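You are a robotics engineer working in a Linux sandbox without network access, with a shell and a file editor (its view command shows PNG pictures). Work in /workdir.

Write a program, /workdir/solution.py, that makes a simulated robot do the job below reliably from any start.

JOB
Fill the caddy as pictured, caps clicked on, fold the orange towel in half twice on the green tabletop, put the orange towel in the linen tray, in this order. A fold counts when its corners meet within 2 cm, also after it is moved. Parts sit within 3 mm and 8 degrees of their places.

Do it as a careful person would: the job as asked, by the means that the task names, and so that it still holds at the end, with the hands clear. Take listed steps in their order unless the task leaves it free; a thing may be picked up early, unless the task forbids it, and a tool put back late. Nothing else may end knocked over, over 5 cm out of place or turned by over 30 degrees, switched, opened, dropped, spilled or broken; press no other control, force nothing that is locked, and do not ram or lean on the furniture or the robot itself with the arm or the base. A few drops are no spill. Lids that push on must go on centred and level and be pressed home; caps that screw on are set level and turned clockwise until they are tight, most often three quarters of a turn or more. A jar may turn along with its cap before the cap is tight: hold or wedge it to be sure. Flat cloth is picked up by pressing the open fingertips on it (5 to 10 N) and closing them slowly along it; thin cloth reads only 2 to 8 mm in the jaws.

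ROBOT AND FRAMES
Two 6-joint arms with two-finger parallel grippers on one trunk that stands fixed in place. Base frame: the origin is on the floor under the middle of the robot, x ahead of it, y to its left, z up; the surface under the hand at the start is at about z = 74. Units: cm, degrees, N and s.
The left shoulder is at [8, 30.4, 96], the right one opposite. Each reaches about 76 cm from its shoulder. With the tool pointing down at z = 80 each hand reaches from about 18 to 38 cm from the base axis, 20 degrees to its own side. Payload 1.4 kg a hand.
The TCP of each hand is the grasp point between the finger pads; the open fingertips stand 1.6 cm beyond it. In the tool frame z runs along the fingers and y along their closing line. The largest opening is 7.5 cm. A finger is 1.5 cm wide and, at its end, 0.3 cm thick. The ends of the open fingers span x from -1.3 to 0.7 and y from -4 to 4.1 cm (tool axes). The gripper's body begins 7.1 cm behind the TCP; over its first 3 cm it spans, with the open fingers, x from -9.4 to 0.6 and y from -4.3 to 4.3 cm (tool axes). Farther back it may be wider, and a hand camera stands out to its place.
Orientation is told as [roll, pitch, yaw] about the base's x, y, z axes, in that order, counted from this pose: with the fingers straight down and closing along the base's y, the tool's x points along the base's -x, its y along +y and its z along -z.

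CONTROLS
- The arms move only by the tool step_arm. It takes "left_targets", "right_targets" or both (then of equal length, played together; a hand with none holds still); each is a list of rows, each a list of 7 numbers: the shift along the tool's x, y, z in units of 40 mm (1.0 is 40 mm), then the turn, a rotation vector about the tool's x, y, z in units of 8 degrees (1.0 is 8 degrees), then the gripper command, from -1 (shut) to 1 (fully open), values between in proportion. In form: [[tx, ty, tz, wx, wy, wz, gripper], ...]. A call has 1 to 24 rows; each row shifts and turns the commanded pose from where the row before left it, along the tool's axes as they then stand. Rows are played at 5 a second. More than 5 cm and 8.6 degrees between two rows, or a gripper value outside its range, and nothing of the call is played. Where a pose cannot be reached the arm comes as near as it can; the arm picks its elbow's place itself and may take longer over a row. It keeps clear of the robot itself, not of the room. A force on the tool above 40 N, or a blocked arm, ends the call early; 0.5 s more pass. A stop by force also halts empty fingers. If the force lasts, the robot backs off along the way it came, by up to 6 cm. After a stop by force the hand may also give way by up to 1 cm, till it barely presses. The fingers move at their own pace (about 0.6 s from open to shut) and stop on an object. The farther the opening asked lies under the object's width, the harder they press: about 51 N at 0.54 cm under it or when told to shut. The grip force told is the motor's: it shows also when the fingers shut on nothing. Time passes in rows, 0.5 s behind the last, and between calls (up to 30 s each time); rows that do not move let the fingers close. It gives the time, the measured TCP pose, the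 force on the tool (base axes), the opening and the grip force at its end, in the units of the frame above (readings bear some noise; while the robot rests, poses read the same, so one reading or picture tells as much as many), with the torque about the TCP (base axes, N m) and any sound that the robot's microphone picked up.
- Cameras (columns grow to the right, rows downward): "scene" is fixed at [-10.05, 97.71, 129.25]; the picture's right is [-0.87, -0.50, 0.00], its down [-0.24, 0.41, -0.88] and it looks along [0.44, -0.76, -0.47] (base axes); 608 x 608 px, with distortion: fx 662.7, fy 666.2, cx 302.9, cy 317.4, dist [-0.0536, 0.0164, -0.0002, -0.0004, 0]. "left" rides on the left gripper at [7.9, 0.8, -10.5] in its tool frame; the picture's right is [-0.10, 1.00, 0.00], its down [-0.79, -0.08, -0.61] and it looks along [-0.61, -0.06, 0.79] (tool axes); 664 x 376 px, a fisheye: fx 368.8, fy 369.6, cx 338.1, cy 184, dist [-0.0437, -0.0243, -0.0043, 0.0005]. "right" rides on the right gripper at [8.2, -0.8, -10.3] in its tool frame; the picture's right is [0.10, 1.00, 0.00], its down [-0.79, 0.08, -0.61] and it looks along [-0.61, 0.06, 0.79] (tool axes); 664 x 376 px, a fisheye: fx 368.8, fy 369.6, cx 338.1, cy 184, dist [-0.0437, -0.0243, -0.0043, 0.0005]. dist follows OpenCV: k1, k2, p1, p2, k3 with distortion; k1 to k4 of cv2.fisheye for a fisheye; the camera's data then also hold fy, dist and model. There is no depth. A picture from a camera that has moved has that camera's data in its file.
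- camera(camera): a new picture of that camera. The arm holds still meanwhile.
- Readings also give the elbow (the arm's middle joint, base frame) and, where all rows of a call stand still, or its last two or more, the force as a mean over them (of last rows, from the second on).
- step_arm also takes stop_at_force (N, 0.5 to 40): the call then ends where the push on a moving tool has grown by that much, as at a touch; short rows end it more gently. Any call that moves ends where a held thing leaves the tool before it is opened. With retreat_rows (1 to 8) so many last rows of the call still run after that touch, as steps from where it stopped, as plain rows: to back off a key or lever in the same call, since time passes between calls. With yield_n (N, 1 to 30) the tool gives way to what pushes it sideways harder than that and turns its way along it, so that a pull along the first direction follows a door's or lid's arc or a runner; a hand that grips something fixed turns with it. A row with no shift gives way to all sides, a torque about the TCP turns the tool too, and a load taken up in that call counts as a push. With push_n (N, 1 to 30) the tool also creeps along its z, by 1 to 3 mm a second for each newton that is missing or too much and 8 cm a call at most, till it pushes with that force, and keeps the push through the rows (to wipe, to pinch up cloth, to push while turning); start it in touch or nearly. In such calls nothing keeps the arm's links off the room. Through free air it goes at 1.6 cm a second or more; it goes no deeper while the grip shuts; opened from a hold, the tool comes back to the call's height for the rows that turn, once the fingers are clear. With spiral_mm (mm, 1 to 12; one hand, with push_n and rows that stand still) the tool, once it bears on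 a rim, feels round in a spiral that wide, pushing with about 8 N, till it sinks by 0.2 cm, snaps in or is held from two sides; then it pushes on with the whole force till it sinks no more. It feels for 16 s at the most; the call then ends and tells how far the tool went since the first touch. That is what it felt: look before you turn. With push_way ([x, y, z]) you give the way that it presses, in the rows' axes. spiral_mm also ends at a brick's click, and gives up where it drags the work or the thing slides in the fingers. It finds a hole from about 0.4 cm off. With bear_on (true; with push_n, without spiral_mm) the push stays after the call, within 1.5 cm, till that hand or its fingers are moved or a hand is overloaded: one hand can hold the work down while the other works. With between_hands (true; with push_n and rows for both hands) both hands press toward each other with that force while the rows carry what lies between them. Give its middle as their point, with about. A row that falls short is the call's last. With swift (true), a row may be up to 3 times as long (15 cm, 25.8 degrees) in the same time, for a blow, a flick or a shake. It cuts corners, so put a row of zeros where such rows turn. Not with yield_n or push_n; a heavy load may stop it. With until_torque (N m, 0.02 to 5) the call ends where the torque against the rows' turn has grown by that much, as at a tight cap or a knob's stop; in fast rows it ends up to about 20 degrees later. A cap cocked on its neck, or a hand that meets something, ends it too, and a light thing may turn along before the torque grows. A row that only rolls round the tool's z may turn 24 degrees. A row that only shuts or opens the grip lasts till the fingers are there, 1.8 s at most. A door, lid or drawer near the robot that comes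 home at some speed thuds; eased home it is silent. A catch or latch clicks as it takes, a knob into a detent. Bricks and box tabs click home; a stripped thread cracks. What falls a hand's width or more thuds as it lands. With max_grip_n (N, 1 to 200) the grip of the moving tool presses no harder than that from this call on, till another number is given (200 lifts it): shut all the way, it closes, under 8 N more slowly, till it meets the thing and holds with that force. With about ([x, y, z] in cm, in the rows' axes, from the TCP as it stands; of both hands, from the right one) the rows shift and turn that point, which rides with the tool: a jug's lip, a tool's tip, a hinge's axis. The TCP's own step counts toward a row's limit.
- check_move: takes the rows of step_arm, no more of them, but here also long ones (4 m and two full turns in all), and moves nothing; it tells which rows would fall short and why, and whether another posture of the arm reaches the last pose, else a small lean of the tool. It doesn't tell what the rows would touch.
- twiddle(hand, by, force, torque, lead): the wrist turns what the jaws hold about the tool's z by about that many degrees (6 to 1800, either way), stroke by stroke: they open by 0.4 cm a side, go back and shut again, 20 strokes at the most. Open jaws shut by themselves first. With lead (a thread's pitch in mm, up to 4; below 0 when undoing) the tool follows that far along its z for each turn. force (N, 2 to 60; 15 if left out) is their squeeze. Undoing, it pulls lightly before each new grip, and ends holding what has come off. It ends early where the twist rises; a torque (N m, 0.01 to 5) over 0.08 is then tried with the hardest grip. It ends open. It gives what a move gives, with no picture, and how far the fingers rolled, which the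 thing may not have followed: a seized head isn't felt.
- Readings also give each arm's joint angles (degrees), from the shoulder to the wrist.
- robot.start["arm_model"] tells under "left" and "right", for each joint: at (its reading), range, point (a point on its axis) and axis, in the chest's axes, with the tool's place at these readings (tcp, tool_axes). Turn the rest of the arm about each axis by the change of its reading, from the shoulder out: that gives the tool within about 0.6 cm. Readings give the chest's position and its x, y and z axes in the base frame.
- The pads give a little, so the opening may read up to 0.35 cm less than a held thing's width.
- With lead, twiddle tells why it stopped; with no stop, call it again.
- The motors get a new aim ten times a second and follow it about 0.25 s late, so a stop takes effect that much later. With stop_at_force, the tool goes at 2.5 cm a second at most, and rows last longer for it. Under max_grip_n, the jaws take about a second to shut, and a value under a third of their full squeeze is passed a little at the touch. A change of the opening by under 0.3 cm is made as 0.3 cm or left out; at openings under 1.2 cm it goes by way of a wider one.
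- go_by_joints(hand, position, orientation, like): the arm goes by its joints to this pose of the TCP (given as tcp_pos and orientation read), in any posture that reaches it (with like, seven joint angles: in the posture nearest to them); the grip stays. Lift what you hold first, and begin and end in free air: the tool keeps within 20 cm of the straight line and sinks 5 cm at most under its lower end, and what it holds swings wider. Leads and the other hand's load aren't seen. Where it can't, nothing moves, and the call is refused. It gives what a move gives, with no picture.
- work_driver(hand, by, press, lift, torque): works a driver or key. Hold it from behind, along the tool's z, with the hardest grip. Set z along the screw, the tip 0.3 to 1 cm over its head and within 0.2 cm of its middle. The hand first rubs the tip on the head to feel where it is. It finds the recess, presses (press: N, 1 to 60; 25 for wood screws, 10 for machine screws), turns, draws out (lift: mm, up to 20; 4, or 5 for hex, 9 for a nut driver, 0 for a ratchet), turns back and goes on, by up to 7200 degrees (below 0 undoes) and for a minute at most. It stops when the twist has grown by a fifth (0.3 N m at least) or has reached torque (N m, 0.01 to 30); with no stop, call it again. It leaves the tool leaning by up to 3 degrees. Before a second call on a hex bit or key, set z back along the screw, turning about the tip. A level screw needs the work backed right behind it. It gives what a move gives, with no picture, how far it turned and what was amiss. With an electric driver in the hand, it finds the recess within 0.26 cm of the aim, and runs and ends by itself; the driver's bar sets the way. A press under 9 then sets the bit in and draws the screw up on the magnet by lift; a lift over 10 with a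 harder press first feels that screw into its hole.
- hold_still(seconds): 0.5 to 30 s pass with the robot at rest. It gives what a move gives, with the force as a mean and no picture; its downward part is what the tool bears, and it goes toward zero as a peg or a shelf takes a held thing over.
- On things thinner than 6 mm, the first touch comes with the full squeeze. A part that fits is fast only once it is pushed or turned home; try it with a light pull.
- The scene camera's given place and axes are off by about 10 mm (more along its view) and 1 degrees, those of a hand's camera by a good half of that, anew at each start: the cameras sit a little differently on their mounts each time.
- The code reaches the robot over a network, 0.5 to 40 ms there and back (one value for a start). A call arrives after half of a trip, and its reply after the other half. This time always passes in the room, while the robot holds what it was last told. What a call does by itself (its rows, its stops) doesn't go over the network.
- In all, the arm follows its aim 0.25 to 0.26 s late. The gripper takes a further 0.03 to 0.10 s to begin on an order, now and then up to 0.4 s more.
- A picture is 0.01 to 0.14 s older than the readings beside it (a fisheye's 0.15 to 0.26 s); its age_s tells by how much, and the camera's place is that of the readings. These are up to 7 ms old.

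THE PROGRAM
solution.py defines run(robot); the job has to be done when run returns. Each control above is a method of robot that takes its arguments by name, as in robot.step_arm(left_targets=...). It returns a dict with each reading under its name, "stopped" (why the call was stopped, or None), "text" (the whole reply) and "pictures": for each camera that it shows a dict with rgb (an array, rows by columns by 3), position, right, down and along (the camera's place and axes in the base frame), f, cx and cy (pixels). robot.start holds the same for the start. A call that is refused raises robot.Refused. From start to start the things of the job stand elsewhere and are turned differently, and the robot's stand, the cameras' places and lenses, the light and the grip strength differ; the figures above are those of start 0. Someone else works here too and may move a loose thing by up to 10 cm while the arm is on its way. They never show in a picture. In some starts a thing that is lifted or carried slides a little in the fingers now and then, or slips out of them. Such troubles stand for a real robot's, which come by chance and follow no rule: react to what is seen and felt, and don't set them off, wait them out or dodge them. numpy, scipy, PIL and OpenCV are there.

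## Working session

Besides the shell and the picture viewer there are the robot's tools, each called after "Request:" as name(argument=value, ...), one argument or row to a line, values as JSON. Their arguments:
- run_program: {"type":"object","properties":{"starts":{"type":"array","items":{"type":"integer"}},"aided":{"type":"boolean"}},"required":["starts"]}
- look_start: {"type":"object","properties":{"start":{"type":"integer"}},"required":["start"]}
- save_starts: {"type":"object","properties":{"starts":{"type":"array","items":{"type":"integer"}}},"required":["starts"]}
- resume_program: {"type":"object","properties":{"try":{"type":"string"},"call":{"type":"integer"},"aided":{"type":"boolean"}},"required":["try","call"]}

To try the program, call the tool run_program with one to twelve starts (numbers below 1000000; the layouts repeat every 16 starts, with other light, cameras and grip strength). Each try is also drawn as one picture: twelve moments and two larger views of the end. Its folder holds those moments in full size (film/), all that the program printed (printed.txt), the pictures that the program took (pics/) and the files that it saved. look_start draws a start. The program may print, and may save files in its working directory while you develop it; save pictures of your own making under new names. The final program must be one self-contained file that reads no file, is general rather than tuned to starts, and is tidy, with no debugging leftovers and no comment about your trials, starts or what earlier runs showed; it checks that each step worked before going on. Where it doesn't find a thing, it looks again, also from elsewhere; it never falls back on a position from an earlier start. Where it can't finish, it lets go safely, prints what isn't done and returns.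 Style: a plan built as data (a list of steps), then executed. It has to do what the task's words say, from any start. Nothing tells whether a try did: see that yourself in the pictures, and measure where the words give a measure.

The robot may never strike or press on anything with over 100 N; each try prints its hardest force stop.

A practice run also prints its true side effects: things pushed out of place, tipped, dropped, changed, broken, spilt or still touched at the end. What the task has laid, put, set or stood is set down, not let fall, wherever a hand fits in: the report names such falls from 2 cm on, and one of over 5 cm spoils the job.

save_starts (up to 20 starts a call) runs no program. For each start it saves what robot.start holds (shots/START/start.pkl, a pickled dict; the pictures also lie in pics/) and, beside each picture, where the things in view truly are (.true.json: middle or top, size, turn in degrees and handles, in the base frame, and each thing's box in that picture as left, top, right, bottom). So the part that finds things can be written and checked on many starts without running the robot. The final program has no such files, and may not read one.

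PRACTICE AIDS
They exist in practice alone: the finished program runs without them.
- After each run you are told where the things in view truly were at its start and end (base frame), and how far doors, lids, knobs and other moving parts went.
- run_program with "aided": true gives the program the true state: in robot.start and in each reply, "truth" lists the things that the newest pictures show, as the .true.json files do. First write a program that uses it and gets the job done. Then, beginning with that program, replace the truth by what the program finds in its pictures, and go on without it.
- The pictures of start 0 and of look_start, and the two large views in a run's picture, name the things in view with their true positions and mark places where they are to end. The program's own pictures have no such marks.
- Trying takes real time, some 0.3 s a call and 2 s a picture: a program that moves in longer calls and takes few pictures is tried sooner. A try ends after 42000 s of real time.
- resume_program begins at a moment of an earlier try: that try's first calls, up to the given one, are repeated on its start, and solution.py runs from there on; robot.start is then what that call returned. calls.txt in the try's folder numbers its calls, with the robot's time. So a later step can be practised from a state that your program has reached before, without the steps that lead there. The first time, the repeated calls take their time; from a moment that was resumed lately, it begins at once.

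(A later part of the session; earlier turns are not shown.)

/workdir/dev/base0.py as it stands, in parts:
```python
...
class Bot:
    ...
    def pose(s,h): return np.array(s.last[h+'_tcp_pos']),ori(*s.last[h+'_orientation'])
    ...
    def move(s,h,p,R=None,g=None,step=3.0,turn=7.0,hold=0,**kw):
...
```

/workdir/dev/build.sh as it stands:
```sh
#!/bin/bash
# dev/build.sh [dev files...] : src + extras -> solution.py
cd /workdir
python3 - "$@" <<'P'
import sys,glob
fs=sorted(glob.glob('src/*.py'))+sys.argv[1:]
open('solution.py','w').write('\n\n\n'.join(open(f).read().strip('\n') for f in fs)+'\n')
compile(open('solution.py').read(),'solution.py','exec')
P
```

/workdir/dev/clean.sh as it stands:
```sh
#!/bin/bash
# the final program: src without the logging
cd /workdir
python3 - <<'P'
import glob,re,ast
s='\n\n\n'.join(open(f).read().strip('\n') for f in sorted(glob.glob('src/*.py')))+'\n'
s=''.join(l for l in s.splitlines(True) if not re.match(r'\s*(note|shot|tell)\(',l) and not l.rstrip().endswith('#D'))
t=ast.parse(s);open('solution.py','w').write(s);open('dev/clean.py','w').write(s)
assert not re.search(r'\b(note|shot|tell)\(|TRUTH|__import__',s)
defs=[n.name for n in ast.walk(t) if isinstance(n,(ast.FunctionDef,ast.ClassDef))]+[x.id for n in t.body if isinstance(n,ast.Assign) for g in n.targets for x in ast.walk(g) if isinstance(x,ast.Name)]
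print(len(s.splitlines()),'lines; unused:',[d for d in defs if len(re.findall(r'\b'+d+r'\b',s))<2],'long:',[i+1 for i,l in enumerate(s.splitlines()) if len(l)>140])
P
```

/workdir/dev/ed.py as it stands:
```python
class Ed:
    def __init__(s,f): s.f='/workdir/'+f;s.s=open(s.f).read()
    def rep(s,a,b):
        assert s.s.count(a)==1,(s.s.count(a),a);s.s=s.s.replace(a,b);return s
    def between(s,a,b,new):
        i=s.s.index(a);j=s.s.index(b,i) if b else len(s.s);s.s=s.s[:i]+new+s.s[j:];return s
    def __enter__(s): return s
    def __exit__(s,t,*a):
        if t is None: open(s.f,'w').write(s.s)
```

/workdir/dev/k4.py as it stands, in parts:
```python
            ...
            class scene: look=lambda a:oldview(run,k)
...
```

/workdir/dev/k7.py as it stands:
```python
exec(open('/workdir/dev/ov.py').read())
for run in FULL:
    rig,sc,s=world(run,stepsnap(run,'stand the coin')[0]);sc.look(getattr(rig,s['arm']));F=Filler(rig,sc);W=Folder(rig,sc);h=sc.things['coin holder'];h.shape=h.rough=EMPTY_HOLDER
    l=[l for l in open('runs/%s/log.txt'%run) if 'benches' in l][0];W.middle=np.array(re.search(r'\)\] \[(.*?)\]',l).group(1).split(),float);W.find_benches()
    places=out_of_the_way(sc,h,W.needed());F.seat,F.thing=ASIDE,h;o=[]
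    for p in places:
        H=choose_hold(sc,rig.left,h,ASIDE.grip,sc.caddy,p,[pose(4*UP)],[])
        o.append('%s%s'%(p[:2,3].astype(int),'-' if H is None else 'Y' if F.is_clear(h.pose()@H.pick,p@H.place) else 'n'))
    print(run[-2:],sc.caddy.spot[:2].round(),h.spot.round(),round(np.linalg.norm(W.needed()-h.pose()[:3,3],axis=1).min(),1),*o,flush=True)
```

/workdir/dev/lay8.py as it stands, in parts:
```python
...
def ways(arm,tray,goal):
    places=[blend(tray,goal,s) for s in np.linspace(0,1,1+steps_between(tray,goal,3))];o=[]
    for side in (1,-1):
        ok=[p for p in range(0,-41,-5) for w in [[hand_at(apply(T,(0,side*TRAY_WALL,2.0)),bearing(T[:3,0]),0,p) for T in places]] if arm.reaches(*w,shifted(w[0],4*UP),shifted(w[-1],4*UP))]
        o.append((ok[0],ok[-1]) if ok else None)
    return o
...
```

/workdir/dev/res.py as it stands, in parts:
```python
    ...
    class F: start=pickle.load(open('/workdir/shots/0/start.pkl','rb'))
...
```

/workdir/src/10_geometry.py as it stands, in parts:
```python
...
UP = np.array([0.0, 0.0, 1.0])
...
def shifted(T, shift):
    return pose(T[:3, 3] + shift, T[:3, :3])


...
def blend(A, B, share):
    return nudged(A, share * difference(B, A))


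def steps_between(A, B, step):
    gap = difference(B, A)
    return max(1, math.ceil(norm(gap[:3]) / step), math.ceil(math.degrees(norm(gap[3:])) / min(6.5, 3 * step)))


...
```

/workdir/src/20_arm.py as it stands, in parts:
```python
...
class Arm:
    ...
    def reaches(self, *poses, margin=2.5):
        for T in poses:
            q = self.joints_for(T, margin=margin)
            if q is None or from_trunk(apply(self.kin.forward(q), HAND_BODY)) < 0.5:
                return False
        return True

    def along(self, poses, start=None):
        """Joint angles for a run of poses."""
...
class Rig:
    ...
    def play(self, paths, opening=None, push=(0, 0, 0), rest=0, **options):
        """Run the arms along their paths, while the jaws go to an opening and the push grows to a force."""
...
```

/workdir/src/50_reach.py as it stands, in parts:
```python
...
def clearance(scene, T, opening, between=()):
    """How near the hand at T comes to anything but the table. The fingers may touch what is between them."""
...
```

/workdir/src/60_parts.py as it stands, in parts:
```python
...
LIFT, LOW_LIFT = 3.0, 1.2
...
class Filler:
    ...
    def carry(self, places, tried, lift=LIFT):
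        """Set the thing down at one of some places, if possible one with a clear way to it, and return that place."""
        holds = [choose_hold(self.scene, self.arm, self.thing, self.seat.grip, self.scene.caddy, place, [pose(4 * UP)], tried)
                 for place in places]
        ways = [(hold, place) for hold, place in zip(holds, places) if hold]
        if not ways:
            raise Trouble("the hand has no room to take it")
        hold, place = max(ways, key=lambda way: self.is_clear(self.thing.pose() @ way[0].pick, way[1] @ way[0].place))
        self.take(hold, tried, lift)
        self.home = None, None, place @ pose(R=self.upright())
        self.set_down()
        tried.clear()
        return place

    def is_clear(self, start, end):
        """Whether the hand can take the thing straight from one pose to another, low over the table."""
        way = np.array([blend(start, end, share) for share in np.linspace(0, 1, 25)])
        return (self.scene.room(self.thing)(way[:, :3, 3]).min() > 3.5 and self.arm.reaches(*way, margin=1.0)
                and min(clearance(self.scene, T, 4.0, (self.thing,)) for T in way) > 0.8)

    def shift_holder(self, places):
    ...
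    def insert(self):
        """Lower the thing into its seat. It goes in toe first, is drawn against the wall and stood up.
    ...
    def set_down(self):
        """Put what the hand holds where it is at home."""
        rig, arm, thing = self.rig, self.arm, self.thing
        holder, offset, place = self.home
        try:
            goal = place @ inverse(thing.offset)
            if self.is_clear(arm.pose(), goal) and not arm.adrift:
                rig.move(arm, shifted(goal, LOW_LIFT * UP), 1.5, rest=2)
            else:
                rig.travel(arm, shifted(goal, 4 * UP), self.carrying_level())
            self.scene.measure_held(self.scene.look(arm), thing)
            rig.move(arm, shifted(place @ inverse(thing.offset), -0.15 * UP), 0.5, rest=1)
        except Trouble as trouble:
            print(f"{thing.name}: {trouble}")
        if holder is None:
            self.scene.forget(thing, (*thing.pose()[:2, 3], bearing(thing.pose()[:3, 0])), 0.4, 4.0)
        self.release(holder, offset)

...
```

```bash
cd /workdir && cat src/35_things.py && sed -n 1,40p src/40_scene.py && grep -n "def steps_between" -A6 src/10_geometry.py && grep -n "def blend" -A6 src/10_geometry.py
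```

```text
# ---------------------------------------------------------------- the things of the job

WHITE = (PALE, GREY)
METAL = (PALE, GREY, DARK, WOOD, OTHER, YELLOW)
FLOOR = 0.8
COLOURS = {"blue": BLUE, "green": GREEN, "pink": PINK}
RINGS = {"blue": (3.3, 7.19), "green": (3.3, 0.98), "pink": (3.3, -5.23)}
MUG_RING, SOAP_DISH, BRUSH_DISH, SLOT = (-3.0, 7.77), (-3.17, 1.63), (-3.17, -5.06), (3.23, -9.7)
COLLAR = 9.04


def bottle_shape(colour):
    return [turned([(1.85, 0), (1.89, 0.05), (1.89, 3.3)], [colour]),
            turned([(1.92, 3.3), (1.92, 7.08)], WHITE),
            turned([(1.89, 7.08), (1.89, 7.71), (1.31, 8.48)], [colour]),
            turned([(1.34, 8.8), (1.34, COLLAR)], [colour]),
            turned([(0.89, 8.48), (0.89, 10.04), (0.76, 10.2)], [colour])]


def cap_shape(colour):
    return [turned([(1.35, 0), (1.35, 1.87), (1.23, 2.0)], [colour])]


def ring_shape(colour, at=(0, 0)):
    return [turned([(2.365, FLOOR), (2.365, 3.37)], [colour], at)]


def disc(radius, thickness, colours):
    """A coin about its middle, its faces looking along y."""
    angles = np.arange(24) * np.pi / 12
    return Piece([(radius * math.sin(a), y, radius * math.cos(a)) for a in angles
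                  for y in (-thickness / 2, thickness / 2)], colours, 0.15)


@functools.lru_cache(maxsize=64)
def finger_shape(width):
    """Both fingers in the tool's frame."""
    shape = []
    for side in (1, -1):
        def level(z, front, back, thickness):
            return [(front, side * width / 2, z), (front, side * (width / 2 + thickness), z),
                    (back, side * width / 2, z), (back, side * (width / 2 + 0.15), z)]

        tip, knee, root = level(1.65, 0.47, -0.71, 0.28), level(-0.62, 0.45, -2.49, 0.69), level(-3, 0.45, -3.93, 1.61)
        shape += [Piece(tip + knee, [DARK, GREY], 0.15), Piece(knee + root, [DARK, GREY], 0.15),
                  Piece(level(-2.9, 0.55, -4.03, 1.7) + level(-7, 1, -9, 3), [])]
    return shape


MUG = [turned([(2.15, 0), (2.47, 6.95), (2.42, 7.0)], [YELLOW])]
SOAP = [block((3.4, 5.0, 2.17), 0, WHITE, rounding=0.51)]
BRISTLES = (2.2, 6.1, 1.35)
BRUSH = [block(BRISTLES, 1.15, []), block((2.4, 6.4, 1.2), 0, METAL + (ORANGE,), rounding=0.3)]
ROUGH_BRUSH = [block((2.3, 6.2, 2.4), 0, METAL + (ORANGE,), rounding=0.3), block((1, 1, 0.5), 0.3, (WOOD, YELLOW))]
HOLDER_FOOT = 3.0
HOLDER = [block((2.7, 0.9, 2.4), 0.4, []), block((4.0, HOLDER_FOOT, 0.02), 0.38, METAL)]
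ROUGH_HOLDER = [HOLDER[1], block((1.5, 0.1, 1.5), 1.2, (YELLOW, WOOD))]
EMPTY_HOLDER = [block((3.0, 0.9, 1.0), 0.4, []), HOLDER[1]]
COIN = [disc(1.3, 0.22, (YELLOW, WOOD, OTHER))]
CADDY = [block((12.37, 21.6, 0.585), FLOOR - 0.585, WHITE, rounding=0.29),
         turned([(2.65, FLOOR), (2.65, 2.37)], WHITE, MUG_RING),
         block((4.15, 5.7, 0.87), FLOOR, WHITE, SOAP_DISH),
         block((3.15, 7.15, 0.87), FLOOR, WHITE, BRUSH_DISH),
         block((3.45, 1.0, 1.22), FLOOR, WHITE, SLOT)]
CADDY += [ring_shape(COLOURS[name], at)[0] for name, at in RINGS.items()]
TRAY = [Piece([(x * (14 + r * math.cos(a)), y * (9 + r * math.sin(a)), z) for r, z in ((1.35, 0), (1.5, 4.4))
               for a in np.radians(range(0, 91, 22)) for x in (1, -1) for y in (1, -1)], [BLUE], 0.5)]
FURNITURE = [block((40, 90, 11), TABLE_Z, [], (-4.5, 0)), turned([(6, 85), (6, 104)], [], (7, 30.4)),
             turned([(6, 85), (6, 104)], [], (7, -30.4))]


class Thing:
    """Something to be found. It lies at a spot on the table, or rides on a holder: a hand or another thing."""

    def __init__(self, name, shape, period=0, rough=None):
        self.name, self.shape, self.rough, self.period = name, shape, rough or shape, period
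        self.spot, self.index, self.placed = None, None, False
        self.holder, self.offset, self.seated, self.hints = None, None, False, []
        self.height, self.large = max(piece.high[2] for piece in shape), shape[0].radius > 10
        self.colours = functools.reduce(lambda a, b: a | b, [piece.colours for piece in shape + self.rough])

    @property
    def found(self):
        return self.holder.found if isinstance(self.holder, Thing) else self.placed

    def pose(self):
        return on_table(*self.spot) if self.holder is None else self.holder.pose() @ self.offset

    def put_on(self, holder, offset, seated=False):
        self.holder, self.offset, self.seated, self.placed, self.hints = holder, offset, seated, True, []

    def lose(self):
        self.holder, self.offset, self.seated, self.placed = None, None, False, False


def job_things():
    things = [Thing("caddy", CADDY, 360)]
    things += [Thing(f"{name} bottle", bottle_shape(colour)) for name, colour in COLOURS.items()]
    things += [Thing("mug", MUG)]
    things += [Thing(f"{name} cap", cap_shape(colour)) for name, colour in COLOURS.items()]
    things += [Thing("soap", SOAP, 180), Thing("brush", BRUSH, 180, ROUGH_BRUSH),
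               Thing("coin holder", HOLDER, 180, ROUGH_HOLDER), Thing("coin", COIN, 180), Thing("tray", TRAY, 180)]
    things[-2].put_on(things[-3], pose((0, 0, 1.75)))
    return {thing.name: thing for thing in things}
# ---------------------------------------------------------------- where things are

class Scene:
    """A Kalman filter over both arms' errors and the spots of the things on the table, and a map of the bare table."""

    MAP = lattice((0, 90), (-80, 80), (TABLE_Z, TABLE_Z), 1.0).reshape(161, 91, 3)

    def __init__(self, rig):
        self.rig, self.things = rig, job_things()
        self.caddy, self.tray = self.things["caddy"], self.things["tray"]
        self.bare, size = np.zeros(self.MAP.shape[:2], bool), len(Arm.ERRORS)
        self.mean = np.r_[Arm.ERRORS, Arm.ERRORS, np.zeros(3 * len(self.things))]
        self.cov = np.diag(np.r_[Arm.SPREADS, Arm.SPREADS, np.ones(3 * len(self.things))] ** 2)
        for i, arm in enumerate(rig.arms):
            arm.index, arm.errors = np.arange(size) + i * size, self.mean[i * size:(i + 1) * size]
        for i, thing in enumerate(self.things.values()):
            first = 2 * size + 3 * i
            thing.index, thing.spot = np.arange(3) + first, self.mean[first:first + 3]

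    def look(self, arm):
        """A new picture from a hand's camera, with that hand's fingers masked."""
        view = View(self.rig.robot.camera(camera=arm.name)["pictures"][arm.name])
        local, kept = arm.index[15:], math.exp(-arm.travelled / 45)
        self.mean[local] *= kept
        self.cov[local] *= kept
        self.cov[:, local] *= kept
        self.cov[local, local] += (1 - kept ** 2) * Arm.SPREADS[15:] ** 2
        view.arm, view.pose, arm.travelled = arm, arm.camera(), 0.0
        fingers = finger_shape(round(max(arm.width, 0.0), 2))
        if arm.width > 3 and not self.held_by(arm):
            self.measure_fingers(view, fingers)
        robot = view.cover(fingers, arm.pose(), 5) | view.facing(FURNITURE[:1])
        view.labels[robot & view.showing(1 << DARK | 1 << GREY)] = UNSEEN
        view.labels[view.cover(fingers, arm.pose(), 1)] = UNSEEN
        steep = np.linalg.norm(self.MAP - view.eye, axis=2) < 2 * (view.eye[2] - TABLE_Z)
        lying = all(hand.width > 3 for hand in self.rig.arms)
        self.bare |= steep & view.showing(1 << TABLE | lying << ORANGE, view.labels_at(view.project(self.MAP)))
        return view

    def room(self, without=None):
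121:def steps_between(A, B, step):
122-    gap = difference(B, A)
123-    return max(1, math.ceil(norm(gap[:3]) / step), math.ceil(math.degrees(norm(gap[3:])) / min(6.5, 3 * step)))
124-
125-
126-def lattice(x, y, z, spacing=1.2):
127-    axes = [np.linspace(low, high, 1 + math.ceil((high - low) / spacing)) for low, high in (x, y, z)]
117:def blend(A, B, share):
118-    return nudged(A, share * difference(B, A))
119-
120-
121-def steps_between(A, B, step):
122-    gap = difference(B, A)
123-    return max(1, math.ceil(norm(gap[:3]) / step), math.ceil(math.degrees(norm(gap[3:])) / min(6.5, 3 * step)))
```

```bash
cd /workdir && cat src/80_towel.py | sed -n 1,260p
```

```text
# ---------------------------------------------------------------- folding the towel

LENGTH, BREADTH = 49.5, 30.0
TRAY_WALL = 10.35

# How far inside the edge a corner and a folded end are pinched, and how far they reach beyond the fingers when let go.
CORNER_DEPTH, CORNER_INSET, CORNER_FLAP = 3.8, 1.5, 3.8
END_DEPTH, END_FLAP = 5.5, 5.7
TIP_DEPTHS = 3.6, 4.5, 6.0

# The widths between which the jaws hold a whole loop of one layer, and the flap of a loop that has slipped or is creased.
FULL_LOOP, SHORT_FLAP = (0.36, 0.58), 3.0

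# The second fold pushes the inner layer out at the end that is moved. The first fold lays it back by about half of that.
ALLOWANCE = 1.55

# The hands' ways, as distances and heights: along a lane, over the folding bench, and from the tray's middle.
TRAILING = [(0.3, 38), (0, 59), (0, 54), (0.35, 45), (0.65, 31), (1, 9)]
DOWN_AND_BACK = [(17, 26.8), (7, 22.8), (-1, 16.5), (-3, 12.5), (1, 10), (6, 7)]
INTO_TRAY = [(-22, 7.5), (-14, 9), (-7, 11), (-2, 12), (2, 9), (5, 6), (7.7, 3)]

OVERVIEW = {"left": [(30, 22, 98, 0, -70), (42, 8, 96, -10, 0), (25, 2, 96, 0, -20), (22, 24, 98, 5, 0)],
            "right": [(32, -8, 96, -5, 50), (38, -2, 93, -12, 30), (28, -30, 100, 5, -20), (32, -45, 95, 10, 0),
                      (24, -18, 98, 5, 20), (44, -24, 97, -15, 0), (30, -50, 100, 0, -35), (27, -42, 100, 8, 0)]}

# An end of the folded towel: its frame (a quarter of the towel's breadth from the crease, with x pointing out of the cloth),
# its breadth, and how far inside its corner the edge of an upper layer lies.
End = namedtuple("End", "frame breadth step")


class Folder:
    """Spreads the towel with both hands, folds it twice and lays it in the tray."""

    def __init__(self, rig, scene):
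        self.rig, self.scene, self.hands = rig, scene, Hands(rig, scene)
        self.arms = self.left, self.right = rig.arms
        self.spreading = self.folding = self.lanes = self.middle = self.tray_was = None
        self.span, self.taken, self.poor_folds = 0.0, {arm: None for arm in self.arms}, 0

    # ---- looking

    def survey(self):
        """Find the tray, the towel and the room to work in."""
        scene, seen = self.scene, []
        for arm in self.arms:
            for count, place in enumerate(OVERVIEW[arm.name]):
                if (count < 6 or not scene.tray.found) and arm.reaches(station(*place)):
                    self.rig.travel(arm, station(*place), 93.0, WIDEST)
                    view = scene.look(arm)
                    seen.append(Silhouette(view))
                    scene.update(view.copy())
            self.hands.stand_by(arm)
        self.middle = Footprint(seen).middle
        self.find_benches()

    def find_benches(self):
        scene, room = self.scene, self.scene.room(self.scene.things["coin holder"])
        self.spreading, self.folding = (find_bench(self.rig, room, patch) for patch in (SPREADING, FOLDING))
        self.lanes = {arm.name: find_lane(arm, room) for arm in self.arms}
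        note("benches", [(T[:2, 3], round(bearing(T[:3, 0])), round(room(apply(T, covered(p))).min(), 1)) for T, p in ((self.spreading, SPREADING), (self.folding, FOLDING))], self.middle, scene.tray.spot)

    def needed(self):
        """Points of the table that the towel will pass over."""
        heap = self.middle + 9 * np.array([heading(way) for way in range(0, 360, 30)])
        lanes = [np.linspace(*lane, 15) for lane in self.lanes.values()]
        return np.vstack([heap, *lanes, apply(self.spreading, covered(SPREADING)), apply(self.folding, covered(FOLDING))])

    def view(self, arm, point, yaw, height=CRUISE):
        self.rig.travel(arm, vantage(self.scene, arm, level(point), height, 0, yaw), min(height, CRUISE), WIDEST)
        return Silhouette(self.scene.look(arm))

    def footprint(self):
        """Look at the towel from several sides."""
        seen = []
        for arm, yaws in ((self.right, (10, 75)), (self.left, (-65,))):
            self.hands.stand_by(self.hands.other(arm))
            for yaw in yaws:
                seen.append(self.view(arm, self.middle, yaw, 94.0))
                self.middle = Footprint(seen).middle
        return Footprint(seen)

    def corner_near(self, arm, point, within, flaw=0.75, fits=lambda corner: True):
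        """The plainest corner that a hand's camera shows near a point, or None."""
        corners = Silhouette(self.scene.look(arm)).corners()
        note("corners", arm.name, point[:2], [(c.point[:2].round(1).tolist(), round(float(c.flaw), 2), round(bearing(inward(c))), round(c.clear)) for c in corners if c.flaw < 1.5 and norm(c.point - level(point)) < within + 4])
        corners = [c for c in corners if c.flaw < flaw and norm(c.point - level(point)) < within and fits(c)]
        return min(corners, key=lambda c: c.flaw + 0.3 * norm(c.point - level(point)) / within, default=None)

    def find_folded(self, length):
        """The frame of the folded towel, with x towards its open side. It has to be a rectangle of some length."""
        self.hands.stand_by(self.left)
        seen = []
        for yaw in (0, 35, -25):
            seen.append(self.view(self.right, self.middle - 3 * heading(yaw), yaw, 89 + length / 5))
            middle, along, size, filled = Footprint(seen).rectangle()
            note("rectangle", middle, along, size, filled)
            self.middle = middle
            if abs(size[0] - length - 0.5) < 3.5 and abs(size[1] - BREADTH / 2 - 1.5) < 3.5 and filled > 0.8:
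                return on_table(*middle[:2], wrap(bearing(along) + 90, 180))
        raise Undone("the towel does not lie folded")

    # ---- holding

    def corner_pinch(self, arm, corner, edge):
        """The pinch that takes a corner over its first or second edge."""
        along = corner.edges[edge]
        into = (1 - 2 * edge) * cross(UP, along)
        point = corner.point + CORNER_DEPTH * into + CORNER_INSET * along
        return self.hands.plan(arm, point, -into, CORNER_DEPTH + 1.2, [bearing(along)] if edge == (arm is self.right) else None, 0)

    def take_corner(self, arm, corner):
        """Pinch up a corner after a close look, if possible over the edge that runs towards the other hand."""
        best = int(arm is self.right)
        for edge in (best, 1 - best):
            pinch = self.corner_pinch(arm, corner, edge)
            if pinch is not None:
                self.hands.hover(arm, pinch, 2.5)
                corner = self.corner_near(arm, corner.point, 2.0, 0.9) or corner
                self.taken[arm] = corner if edge == best else None
                if self.hands.pinch(arm, self.corner_pinch(arm, corner, edge) or pinch):
                    return True
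        return False

    def take_tip(self, arm, tip, out):
        """Pinch up as little as will hold of a part of the towel that sticks out some way. Returns whether the hand has it."""
        self.taken[arm] = None
        for depth in TIP_DEPTHS:
            pinch = self.hands.plan(arm, tip - depth * out, out, depth + 1.2, pitch=-5)
            if pinch is None:
                break
            self.hands.hover(arm, pinch, 4.0)
            border = Silhouette(self.scene.look(arm)).border()
            border = border[np.linalg.norm(border - tip, axis=1) < 5]
            if len(border) == 0:
                raise Trouble("the towel has been moved")
            tip = border[border @ out > (border @ out).max() - 0.3].mean(axis=0)
            if self.hands.pinch(arm, self.hands.plan(arm, tip - depth * out, out, depth + 1.2, pitch=-5) or pinch):
                return True
        return False

    def take_end(self, arm, footprint, way):
        """Pinch the towel up where it reaches farthest some way."""
        room = self.scene.room()
        ends = [end for end in footprint.ends_towards(way) if room(end[None])[0] > 1.5]
        if not any(self.take_tip(arm, end, unit(footprint.outward(end) + way)) for end in ends[:8]):
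            raise Trouble(f"the {arm.name} hand gets no hold of the towel")

    def held(self, bench, ahead, height, slack=0.0):
        """Both hands' poses with the towel between them, over a bench."""
        poses = {}
        for arm in self.arms:
            tip = apply(bench, (ahead, arm.side * (self.span - slack) / 2, height))
            yaw = bearing(bench[:3, 0]) - (90 * arm.side if self.taken[arm] else 0)
            poses[arm] = hand_at(tip, within_twist(arm, tip, yaw))
        return poses

    def carry(self, stages, step=2.5, **options):
        self.hands.steer({arm: [stage[arm] for stage in stages] for arm in stages[0]}, step, **options)
        if not all(map(self.hands.holds, stages[0])):
            raise Trouble("the towel has left the fingers")

    def between_hands(self):
        return norm(tip_of(self.left) - tip_of(self.right))

    def stretch(self):
        """Lift the towel and draw the hands apart until it holds them back."""
        self.span = max(self.between_hands(), 24.0)
        self.carry([{arm: shifted(arm.pose(), 10 * UP) for arm in self.arms}, self.held(self.spreading, 2, 34)])
        while self.span - self.between_hands() < 1.2 and self.span < 60:
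            self.span += 2.5
            self.carry([self.held(self.spreading, 2, 34)], rest=1)
        note("span", self.span, self.between_hands())
        self.span = self.between_hands() + 0.5

    def recover(self):
        """Leave the hands empty and high. What they hold is lowered onto the table first."""
        for arm in self.arms:
            if arm.adrift:
                self.rig.rise(arm, arm.pose()[2, 3] + 3)
        holding = [arm for arm in self.arms if self.hands.holds(arm)]
        try:
            if len(holding) == 1:
                self.hands.stand_by(self.hands.other(holding[0]))
            if any(tip_of(arm)[2] > TABLE_Z + 5 for arm in holding):
                self.span, height = min(self.between_hands(), 30.0), tip_of(holding[0])[2] - TABLE_Z
                stages = self.held(self.spreading, -2, max(height, 15)), self.held(self.spreading, 12, 4)
                self.hands.steer({arm: [stage[arm] for stage in stages] for arm in holding})
        finally:
            self.rig.set_jaws(self.arms, 5.0, rest=3)
            for arm in self.arms:
                self.rig.rise(arm, CRUISE)

    # ---- spreading

    def trail(self, arm):
        """Let the towel hang from one hand, so that it untwists, and draw it out on the table, lowest corner first."""
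        (start, end), stages = self.lanes[arm.name], []
        self.hands.stand_by(self.hands.other(arm))
        for share, height in TRAILING:
            tip = start + share * (end - start) + height * UP
            stages.append({arm: hand_at(tip, within_twist(arm, tip, -45 * arm.side))})
        lifted = {arm: shifted(arm.pose(), 14 * UP + 0.4 * (self.middle - level(tip_of(arm))))}
        self.carry([lifted, *stages[:2]], 3.0, rest=12)
        shot("one hand")
        self.carry(stages[2:], 2.0, rest=1)
        self.middle = (start + end) / 2
        tell("trailed")

    def lay_out(self, hang):
        """Draw the hanging towel down onto the table, so that its free corners trail and lie flat."""
        bench, narrower = self.spreading, max(1.5, self.span - 40)
        self.carry([self.held(bench, -12, hang + 4, 1.5)], rest=6)
        shot("hang")
        self.carry([self.held(bench, -12, hang + 2, 1.5), self.held(bench, 6, hang - 4, 1.5),
                    self.held(bench, 15, hang - 12, 1 + narrower / 3), self.held(bench, 15, 4, narrower)], 2.0, rest=1)
        shot("laid")

    def release(self, arm):
        self.rig.set_jaws([arm], 5.0, rest=3)
        self.hands.steer({arm: [shifted(arm.pose(), 11 * UP)]}, opening=WIDEST)

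    def trailing_corner(self, arm):
        """A plain corner that points back on a hand's side of the bench, or None."""
        bench = self.spreading
        for ahead, aside in ((-5, 20), (5, 15)):
            expected = apply(bench, (ahead, arm.side * aside, 0))
            self.rig.travel(arm, vantage(self.scene, arm, expected, CRUISE, 0, -30 * arm.side), 88.0, WIDEST)
            corner = self.corner_near(arm, expected, 13.0, 1.1, lambda c: inward(c) @ bench[:3, 0] > -0.1)
            if corner:
                return corner
        return None

    def take_tail(self, arm, start, end):
        """Take the tail of the towel, which lies drawn out from one point towards another."""
        seen = [self.view(arm, start + share * (end - start), -yaw * arm.side) for share, yaw in ((0.35, 50), (0.2, 20))]
        self.take_end(arm, Footprint(seen), unit(start - end))

    def change_over(self, arm, clear=9.0, beyond=0.0):
        """Let go, and take the corner that trails on the hand's side, if it lies clear and far enough from the other hand."""
        self.release(arm)
        corner = self.trailing_corner(arm)
        if corner is None or corner.clear < clear or norm(corner.point - tip_of(self.hands.other(arm))) < beyond:
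            return False
        return self.take_corner(arm, corner)

    def has_long_edge(self):
        """Whether the hands hold one layer each, taken at the two ends of a long edge that lay flat."""
        left, right = self.taken[self.left], self.taken[self.right]
        if left is None or right is None or max(arm.width for arm in self.arms) > FULL_LOOP[1]:
            return False
        edge = right.point - left.point
        plain = max(left.flaw, right.flaw) < 0.62 and min(left.clear, right.clear) > 8
        straight = min(left.edges[0] @ unit(edge), -right.edges[1] @ unit(edge)) > 0.9
        return plain and straight and abs(norm(edge) - LENGTH) < 2.5 and abs(self.span + 1.7 - LENGTH) < 2.5

    def take_first(self):
        """Take the lying towel by its left end."""
        footprint = self.footprint()
        left_end, right_end = sorted(footprint.ends(), key=lambda end: -end[1])
        self.hands.stand_by(self.right)
```

```bash
cd /workdir && cat src/80_towel.py | sed -n 261,500p
```

```text
        self.rig.travel(self.left, vantage(self.scene, self.left, left_end, 86.0, 0, -50), 88.0, WIDEST)
        corner = self.corner_near(self.left, left_end, 5.0, 1.2)
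        if corner is None or not self.take_corner(self.left, corner):
            self.take_end(self.left, footprint, unit(unit(left_end - right_end) + vec(0, 0.3, 0)))

    def spread(self):
        """Get the two corners of a long edge into the hands.

        The lowest point of a hanging towel is a corner, so taking it in turns leads to a diagonal. When that is
        laid out, the other corners trail on two flaps, and changing over to the upper one gives a long edge.
        From then on both hands change over, until they have a good hold of an edge that lay flat.
        """
        self.take_first()
        poor_holds = itertools.count(1)
        for _ in range(16):
            if not all(map(self.hands.holds, self.arms)):
                older = next(filter(self.hands.holds, self.arms))
                self.trail(older)
                self.take_tail(self.hands.other(older), *self.lanes[older.name])
            self.middle = apply(self.spreading, (8, 0, 0))
            self.stretch()
            if self.has_long_edge() and (min(arm.width for arm in self.arms) > FULL_LOOP[0] or next(poor_holds) > 2):
                return
            diagonal = self.span > LENGTH + 1.5
            self.lay_out(22.0 if diagonal else 25.0)
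            if diagonal:
                if not self.change_over(self.right, 17.0):
                    self.take_tail(self.right, *apply(self.spreading, [(18, -29, 0), (6, 5, 0)]))
                    self.change_over(self.left)
            elif self.span < LENGTH - 8:
                self.release(older)
            elif self.change_over(older):
                self.change_over(self.hands.other(older), beyond=LENGTH - 7)
        raise Trouble("the towel will not spread")

    # ---- the first fold

    def over(self, corners, short, height, slack=0.0):
        """The pinches from which the long edge would fall some way short of two corners on the table."""
        middle, along = sum(corners.values()) / 2, unit(corners[self.left] - corners[self.right])
        out, pinches = cross(along, UP), {}
        for arm in self.arms:
            flap = CORNER_FLAP if arm.width > FULL_LOOP[0] and not self.poor_folds else SHORT_FLAP
            point = middle - (flap + short) * out + (ALLOWANCE + arm.side * (self.span - slack) / 2) * along + height * UP
            pinches[arm] = Pinch(point, out, 6.0, within_twist(arm, point, bearing(-arm.side * along)), 0, 0)
        return pinches

    def carry_to(self, pinches, step):
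        self.carry([{arm: Hands.pinching(pinch, 0.0) for arm, pinch in pinches.items()}], step, rest=2)

    def find_corners(self, expected, within):
        corners = {arm: self.corner_near(arm, expected[arm], within, 0.95) for arm in self.arms}
        if None in corners.values() or abs(norm(corners[self.left].point - corners[self.right].point) - LENGTH) > 2.5:
            return None
        return {arm: corner.point for arm, corner in corners.items()}

    def lay_lower_half(self):
        """Lay the lower half of the hanging towel on the table, towards the robot. Returns its two corners."""
        bench = self.folding
        for sink in (0.0, 0.8, -0.8):
            self.carry([self.held(bench, 17, BREADTH)], hinged=True, rest=6)
            shot("hang")
            self.carry([self.held(bench, ahead, height - sink) for ahead, height in DOWN_AND_BACK], 1.5, hinged=True, rest=2)
            shot("back")
            corners = self.find_corners({arm: apply(bench, (BREADTH / 2, arm.side * LENGTH / 2, 0)) for arm in self.arms}, 6.0)
            if corners:
                return corners
            self.carry([self.held(bench, 6, 20)], hinged=True)
        raise Undone("the towel's corners do not lie flat")

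    def fold_lengthwise(self):
        """Bring the held edge onto the other long edge."""
        if not all(map(self.hands.holds, self.arms)):
            raise Undone("the towel is not in the hands")
        self.middle = apply(self.folding, (BREADTH / 4, 0, 0))
        corners = self.lay_lower_half()
        self.carry_to(self.over(corners, 2.0, 3.5), 1.0)
        pinches = self.over(self.find_corners(corners, 2.0) or corners, 0.0, 1.9, 0.8 * (self.span - self.between_hands()))
        self.carry_to(pinches, 0.7)
        tell("there")
        self.hands.let_go(pinches)
        shot("folded")

    # ---- the second fold

    def yaw_at(self, end):
        """The way to the open side of the folded towel, from the frame of an end."""
        return bearing(end[:3, 1] * (end[:3, 1] @ self.folding[:3, 0]))

    def astride(self, end, out, height, yaw=None):
        """The hand over the middle line of the folded towel, closing along it."""
        return hand_at(apply(end, (out, 0, height)), self.yaw_at(end) if yaw is None else yaw)

    def find_end(self, guess, within, layers=2, breadth=None):
        """An end of the folded towel near a guess at its frame, or None. With the breadth given, the crease need not show."""
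        shown, side = Silhouette(self.scene.look(self.right), layers * CLOTH), np.sign(guess[:3, 1] @ self.folding[:3, 0])
        (x, y, _), (seam_x, seam_y, _) = ((apply(inverse(guess), points) * (1, side, 1) + (0, BREADTH / 4, 0)).T
                                          for points in (shown.border(), shown.seams()))
        across, near = x[(np.abs(x) < within) & (np.abs(y - 9) < 4.5)], np.abs(x + 4) < 2.5
        open_side = y[near & (np.abs(y - BREADTH / 2 - 0.5) < within + 1)]
        crease = y[near & (np.abs(y) < within)] if breadth is None else open_side - breadth
        note("end", guess[:2, 3], [(len(v), np.percentile(v, (10, 50, 90))) for v in (across, open_side, crease) if len(v)])
        if min(len(across), len(open_side), len(crease)) < 8:
            return None
        across, open_side, crease = map(np.median, (across, open_side, crease))
        depths = np.minimum(across - seam_x, open_side - seam_y)[(seam_y > open_side - 3.3) & (seam_x > -15)]
        note("breadth", round(open_side - crease, 2), "step", round(depths.max(initial=0), 1))
        return End(guess @ pose((across, side * crease, 0)), open_side - crease, depths.max(initial=0))

    def inspect_end(self, guess, layers):
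        """Find an end of the folded towel, and see that its edges meet. Each poor fold makes it less strict."""
        for back in (6.5, 10):
            above = shifted(self.astride(guess, -2.5, 9), -back * heading(self.yaw_at(guess)))
            self.rig.travel(self.right, leant_out(self.right, above, hinged=True), 86.0, WIDEST)
            end = self.find_end(guess, 3.5, layers)
            if end:
                excess = end.breadth - BREADTH / 2
                if max(-0.65 - excess, excess - 0.67 * layers, end.step - 2.5) < 0.6 * self.poor_folds:
                    return end
                self.poor_folds += 1
                raise Undone("the towel's edges do not meet")
        raise Trouble("the towel has been moved")

    def take_middle_of(self, guess, layers):
        """Look at an end of the folded towel and pinch it up. Returns where it was."""
        arm, end = self.right, self.inspect_end(guess, layers).frame
        pinches = (self.hands.plan(arm, apply(end, (-END_DEPTH, 0, 0)), end[:3, 0], opening, [self.yaw_at(end)], 0, layers)
                   for opening in (WIDEST, 7.0, 6.5, 6.1))
        pinch = next(filter(None, pinches), None)
        if pinch is None:
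            raise Undone("the hand has no room beside the towel")
        self.hands.steer({arm: [shifted(Hands.pinching(pinch, pinch.opening), 3.5 * UP)]}, opening=pinch.opening, rest=1)
        if not self.hands.pinch(arm, pinch):
            raise Trouble("the fingers missed the towel")
        return end

    def fold_across(self):
        """Lay the right end of the strip on its left end, crease on crease."""
        arm, strip = self.right, self.find_folded(LENGTH)
        goal, breadth, _ = self.inspect_end(strip @ pose((0, LENGTH / 2, 0), turn_z(90)), 2)
        end = self.take_middle_of(strip @ pose((0, -LENGTH / 2, 0), turn_z(-90)), 2)
        self.carry([{arm: self.astride(end, *stage)} for stage in ((-10, 9), (-20, 16), (-31, 16.5))], 1.2, rest=2)
        for within, stages in ((4.0, [(-11, 12)]), (1.5, [(-7, 7), (-END_FLAP, 3.2)])):
            moved = self.find_end(goal, within, 2, breadth)
            goal = moved.frame if moved else goal
            self.carry([{arm: self.astride(goal, *stage)} for stage in stages], 1.1, rest=2)
            tell("on the way")
        self.hands.let_go({arm: Pinch(apply(goal, (-END_FLAP, 0, 3.0)), goal[:3, 0], 6.5, self.yaw_at(goal), 0, 0)})
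        self.middle = apply(goal, (-LENGTH / 4, 0, 0))
        tell("across")
        pats = [self.astride(goal @ pose((0, aside, 0)), -2.2, height) for aside in (0, -5.5) for height in (6, 0.8, 0.8, 6)]
        self.rig.set_jaws([arm], 0.0, rest=2)
        self.hands.steer({arm: pats}, 1.0)
        shot("patted")
        self.inspect_end(goal, 3.4)

    # ---- into the tray

    def find_tray(self):
        arm, tray = self.right, self.scene.tray
        for turn in (0, 40, -40):
            middle = tray.pose()[:3, 3] if tray.found else vec(46, -45, TABLE_Z)
            self.rig.travel(arm, vantage(self.scene, arm, middle, 94.0, -10, facing(arm, middle) + turn), 93.0, WIDEST)
            if self.scene.find(self.scene.look(arm), tray, 14.0):
                return on_table(*tray.spot[:2], wrap(tray.spot[2] + 45, 180) - 45)
        raise Trouble("the tray is not to be found")

    def wall_grips(self, places):
        """The hand's poses on a long wall of the tray, for as many of the tray's places in a row as one grip will reach."""
        ways = ((hand_at(apply(T, (0, side * TRAY_WALL, 2.0)), bearing(T[:3, 0]), 0, pitch) for T in places)
                for side in (1, -1) for pitch in range(0, -41, -5))
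        return max((list(itertools.takewhile(lambda T: self.right.reaches(T, shifted(T, 4 * UP)), way)) for way in ways), key=len)

    def slide_tray(self, goal):
        """Take the tray by a long wall and slide it to a place. Returns where it then is."""
        arm = self.right
        for _ in range(5):
            tray = self.find_tray()
            note("tray", tray[:2, 3], bearing(tray[:3, 0]), goal[:2, 3], bearing(goal[:3, 0]), TRUTH.get("linen tray", {}).get("centre"))
            gap = difference(goal, tray)
            if norm(gap[:3]) < 1.5 and abs(gap[5]) < 0.07:
                return tray
            places = [blend(tray, goal, share) for share in np.linspace(0, 1, 1 + steps_between(tray, goal, 1.2))]
            way = self.wall_grips(places)
            if len(way) < 2:
                break
            self.rig.travel(arm, way[0], 86.0, 3.5)
            self.rig.set_jaws([arm], 0.0, rest=4, max_grip_n=20)
            note("tray wall", arm.width, len(way), len(places))
            self.rig.play({arm: arm.along([shifted(T, 0.2 * UP) for T in way])}, rest=2)
            reached = places[len(way) - 1]
            self.scene.forget(self.scene.tray, (*reached[:2, 3], bearing(reached[:3, 0])), 0.5, 3.0)
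            self.rig.set_jaws([arm], 2.0, rest=3)
            self.rig.rise(arm, 86.0)
        raise Trouble("the tray does not move")

    def make_room(self):
        """Slide the tray away to the right if it is near the towel's way."""
        tray = self.find_tray()
        self.tray_was = tray if self.tray_was is None else self.tray_was
        if TRAY[0].gap(apply(inverse(tray), self.needed())).min() < 5:
            room, wall = self.scene.room(self.scene.tray), apply(self.tray_was, lattice((-12, 12), (-TRAY_WALL,) * 2, (0, 0), 3))
            shift = next((far for far in (9, 7, 5) if np.median(room(wall - (0, far, 0))) > 0), 3)
            self.slide_tray(shifted(self.tray_was, (0, -shift, 0)))
            self.view(self.right, apply(self.tray_was, (0, TRAY_WALL, 0)), 0, 96.0)
            self.find_benches()

    def put_back(self):
        if self.tray_was is not None:
            self.slide_tray(self.tray_was)

    def put_in_tray(self):
        """Turn the tray's end to the towel and draw the towel in over the rim, so that it never hangs and its layers stay put."""
        arm = self.right
        spine = self.find_folded(LENGTH / 2) @ pose((0, -LENGTH / 4, 0), turn_z(-90))
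        tray = self.slide_tray(spine @ pose((22, 0, 0)))
        self.take_middle_of(spine, 3.4)
        tell("spine")
        self.carry([{arm: self.astride(tray, *stage)} for stage in INTO_TRAY], 1.0, rest=1)
        self.hands.let_go({arm: Pinch(apply(tray, (INTO_TRAY[-1][0], 0, 2.4)), tray[:3, 0], 5.5, self.yaw_at(tray), 0, 2)})
        shot("in tray")
        self.middle = tray[:3, 3]
        self.scene.tray.colours |= 1 << ORANGE

    def check_in_tray(self):
        lying = apply(inverse(self.scene.tray.pose()), Footprint([self.view(self.right, self.middle, 0, 96.0)]).points)
        note("lying", lying.min(axis=0), lying.max(axis=0))
        if (np.abs(lying[:, :2]) < (17.5, 12.5)).all(axis=1).mean() < 0.95:
            raise Trouble("the towel hangs over the tray's rim")
```

```bash
cd /workdir && python3 - <<'P'
import sys; sys.path.insert(0,'dev')
from ed import Ed
with Ed('src/60_parts.py') as e:
    e.rep('''        hold, place = max(ways, key=lambda way: self.is_clear(self.thing.pose() @ way[0].pick, way[1] @ way[0].place))
''','''        clear = ((hold, place) for hold, place in ways if self.low_way(self.thing.pose() @ hold.pick, place @ hold.place))
        hold, place = next(clear, ways[0])
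''')
    e.rep('''    def is_clear(self, start, end):
        """Whether the hand can take the thing straight from one pose to another, low over the table."""
        way = np.array([blend(start, end, share) for share in np.linspace(0, 1, 25)])
        return (self.scene.room(self.thing)(way[:, :3, 3]).min() > 3.5 and self.arm.reaches(*way, margin=1.0)
                and min(clearance(self.scene, T, 4.0, (self.thing,)) for T in way) > 0.8)
''','''    def low_way(self, start, end):
        """A clear way for the hand and the thing, low over the table: straight, or round the caddy's front. Or None."""
        room = self.scene.room(self.thing)
        for ahead in range(52, 26, -3):
            bends = [start, *(shifted(T, (min(0.0, ahead - T[0, 3]), 0, 0)) for T in (start, end)), end]
            way = [blend(a, b, share) for a, b in zip(bends, bends[1:]) for share in np.linspace(0, 1, 1 + steps_between(a, b, 1.5))]
            gaps = room(np.array(way)[:, :3, 3])
            if (gaps.min() > min(3.5, gaps[0] - 0.3, gaps[-1] - 0.3) and self.arm.reaches(*way, margin=1.0)
                    and all(clearance(self.scene, shifted(T, LOW_LIFT * UP), 4.0, (self.thing,)) > 0.8 for T in way)):
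                return way
        return None
''')
    e.rep('''            if self.is_clear(arm.pose(), goal) and not arm.adrift:
                rig.move(arm, shifted(goal, LOW_LIFT * UP), 1.5, rest=2)
''','''            way = self.low_way(arm.pose(), shifted(goal, LOW_LIFT * UP))
            if way and not arm.adrift:
                rig.play({arm: arm.along(way)}, rest=2)
''')
with Ed('dev/k7.py') as e:
    e.rep("'Y' if F.is_clear(h.pose()@H.pick,p@H.place) else 'n'","(lambda w:'Y%d'%min(T[0,3] for T in w) if w else 'n')(F.low_way(h.pose()@H.pick,p@H.place))")
P
dev/build.sh; time python3 dev/k7.py
```

```text
45 [55. 37.] [39. 25. 33.] 0.9 [44 53]Y38 [47 53]Y38 [41 56]Y38 [44 56]Y38 [47 56]Y38 [50 56]Y38 [38 59]Y37 [41 59]Y38
50 [49. 27.] [ 45.  12. -20.] 0.8 [41 44]Y34 [44 47]Y34 [47 47]Y34 [41 47]Y34 [50 47]Y34 [44 50]Y34 [47 50]Y34 [41 50]Y34
55 [60. 26.] [50.  6. 25.] 1.0 [32 35]Y31 [32 38]Y31 [32 41]Y31 [32 44]Y31 [32 47]Y31 [35 50]Y34 [32 50]Y31
64 [44. 36.] [ 27.  24. -11.] 1.1 [38 53]n [29 56]n [41 53]n [32 56]n [35 56]n [44 53]n [38 56]n [41 56]n
70 [50. 21.] [27.  6.  3.] 1.0 [44 41]Y27 [47 41]Y27 [44 44]Y27 [50 41]Y27 [47 44]Y27 [50 44]Y27
65 [50. 37.] [ 33.  28. -25.] 2.8 [35 56]Y32 [38 56]Y32 [41 56]Y32 [44 56]Y32 [32 59]Y31 [35 59]Y32 [29 59]Y28 [47 56]Y32
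67 [51. 26.] [32. 18. -2.] 2.7 [41 44]Y31 [44 44]Y31 [47 44]Y31 [41 47]Y31 [44 47]Y31 [50 44]Y31 [47 47]Y31 [41 50]Y31
68 [55. 31.] [51. 10. 11.] 1.7 [50 50]Y40 [47 50]Y40 [50 53]Y40 [47 53]Y40
74 [59. 37.] [34. 16. -1.] 1.9 [29 35]Y28 [29 38]Y28 [32 41]Y31 [29 41]Y28 [32 44]Y31 [29 44]Y28 [32 47]Y31 [32 50]Y31
72 [55. 32.] [ 43.  14. -23.] 0.3 [44 50]Y40 [47 50]Y40 [50 50]Y40 [44 53]Y40 [47 53]Y40 [50 53]Y40 [50 56]Y40
75 [59. 32.] [52. 10. 18.] 1.0 [50 50]Y43 [50 53]Y43
73 [62. 31.] [ 43.  10. -31.] 0.4 [32 29]Y31 [32 32]Y31 [32 35]Y31 [35 41]Y34 [35 44]Y34 [35 47]Y34 [35 50]Y34 [38 53]Y37
76 [51. 21.] [ 48.   1. -20.] 1.0 [47 41]Y37 [50 41]Y37 [47 44]Y37 [50 44]Y37
78 [46. 36.] [29. 15. 36.] 0.5 [29 56]Y28 [32 56]Y28 [35 56]Y28 [38 56]Y28 [41 56]Y28 [44 56]Y28 [29 59]Y28 [32 59]Y28
79 [50. 31.] [37. 20.  0.] 6.3 [41 50]Y34 [44 50]Y34 [47 50]Y34 [50 50]Y34 [41 53]Y34 [44 53]Y34 [47 53]Y34 [50 53]Y34
real	0m57.286s
user	0m56.845s
sys	0m0.281s
```

```bash
cd /workdir && python3 - <<'P'
import sys; sys.path.insert(0,'dev')
from ed import Ed
with Ed('src/60_parts.py') as e:
    e.rep('''        room = self.scene.room(self.thing)
        for ahead in range(52, 26, -3):
''','''        room, height = self.scene.room(self.thing), end[2, 3] + LOW_LIFT
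        start, end = (shifted(T, max(0.0, height - T[2, 3]) * UP) for T in (start, end))
        for ahead in range(52, 26, -3):
''')
    e.rep('''            if (gaps.min() > min(3.5, gaps[0] - 0.3, gaps[-1] - 0.3) and self.arm.reaches(*way, margin=1.0)
                    and all(clearance(self.scene, shifted(T, LOW_LIFT * UP), 4.0, (self.thing,)) > 0.8 for T in way)):
''','''            if (gaps.min() > np.clip(min(gaps[0], gaps[-1]) - 0.3, 2.7, 3.8) and self.arm.reaches(*way, margin=1.0)
                    and all(clearance(self.scene, T, 4.0, (self.thing,)) > 1.0 for T in way)):
''')
    e.rep("way = self.low_way(arm.pose(), shifted(goal, LOW_LIFT * UP))","way = self.low_way(arm.pose(), goal)")
P
dev/build.sh; time python3 dev/k7.py; dev/clean.sh; cat dev/fb.sh
```

```text
45 [55. 37.] [39. 25. 33.] 0.9 [44 53]Y38 [47 53]Y38 [41 56]Y38 [44 56]Y38 [47 56]Y38 [50 56]Y38 [38 59]Y37 [41 59]Y38
50 [49. 27.] [ 45.  12. -20.] 0.8 [41 44]Y34 [44 47]Y34 [47 47]Y34 [41 47]Y34 [50 47]Y34 [44 50]Y34 [47 50]Y34 [41 50]Y34
55 [60. 26.] [50.  6. 25.] 1.0 [32 35]Y31 [32 38]Y31 [32 41]Y31 [32 44]Y31 [32 47]Y31 [35 50]Y34 [32 50]Y31
64 [44. 36.] [ 27.  24. -11.] 1.1 [38 53]n [29 56]n [41 53]n [32 56]n [35 56]n [44 53]n [38 56]n [41 56]n
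70 [50. 21.] [27.  6.  3.] 1.0 [44 41]Y27 [47 41]Y27 [44 44]Y27 [50 41]Y27 [47 44]Y27 [50 44]Y27
65 [50. 37.] [ 33.  28. -25.] 2.8 [35 56]Y32 [38 56]Y32 [41 56]Y32 [44 56]Y32 [32 59]Y31 [35 59]Y32 [29 59]Y28 [47 56]Y32
67 [51. 26.] [32. 18. -2.] 2.7 [41 44]Y31 [44 44]Y31 [47 44]Y31 [41 47]Y31 [44 47]Y31 [50 44]Y31 [47 47]Y31 [41 50]Y31
68 [55. 31.] [51. 10. 11.] 1.7 [50 50]Y40 [47 50]Y40 [50 53]Y40 [47 53]Y40
74 [59. 37.] [34. 16. -1.] 1.9 [29 35]Y28 [29 38]Y28 [32 41]Y31 [29 41]Y28 [32 44]Y31 [29 44]Y28 [32 47]Y31 [32 50]Y31
72 [55. 32.] [ 43.  14. -23.] 0.3 [44 50]Y40 [47 50]Y40 [50 50]Y40 [44 53]Y40 [47 53]Y40 [50 53]Y40 [50 56]Y40
75 [59. 32.] [52. 10. 18.] 1.0 [50 50]Y43 [50 53]Y43
73 [62. 31.] [ 43.  10. -31.] 0.4 [32 29]Y31 [32 32]Y31 [32 35]Y31 [35 41]Y34 [35 44]Y34 [35 47]Y34 [35 50]Y34 [38 53]Y37
76 [51. 21.] [ 48.   1. -20.] 1.0 [47 41]Y37 [50 41]Y37 [47 44]Y37 [50 44]Y37
78 [46. 36.] [29. 15. 36.] 0.5 [29 56]Y28 [32 56]Y28 [35 56]Y28 [38 56]Y28 [41 56]Y28 [44 56]Y28 [29 59]Y28 [32 59]Y28
79 [50. 31.] [37. 20.  0.] 6.3 [41 50]Y34 [44 50]Y34 [47 50]Y34 [50 50]Y34 [41 53]Y34 [44 53]Y34 [47 53]Y34 [50 53]Y34
2558 lines; unused: [] long: [1934]
#!/bin/bash
# fb.sh "args of go_on" : the whole program with logging
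cd /workdir; echo "def run(robot): go_on(robot,$1)" > dev/_run.py; dev/build.sh dev/dbg.py dev/res.py dev/tdbg.py dev/full.py dev/_run.py
real	0m57.289s
user	0m56.559s
sys	0m0.394s
```

```bash
cd /workdir && sed -n 1930,1936p solution.py; grep -rn "$(sed -n 1934p solution.py | cut -c13-50 | sed 's/[][\.*^$]/\\&/g')" src
```

```text
        return hand_at(middle, pinch.yaw, -side * math.degrees(math.asin(slope)), pinch.pitch)

    def plan(self, arm, point, out, opening, yaws=None, pitch=-15, layers=1):
        """The most comfortable pinch that the hand has room for, or None."""
        yaws = sorted((wrap(bearing(out) + turn) for turn in (90, -90)), key=lambda yaw: abs(yaw - facing(arm, point))) if yaws is None else yaws
        for yaw, lean in itertools.product(yaws, (0, -5, -10, 5, -15, 10, -20, 15, -25, 20, -30, 25, 30, 35, 40)):
            pinch = Pinch(level(point), out, opening, yaw, pitch + lean, layers)
src/75_hands.py:94:        yaws = sorted((wrap(bearing(out) + turn) for turn in (90, -90)), key=lambda yaw: abs(yaw - facing(arm, point))) if yaws is None else yaws
```

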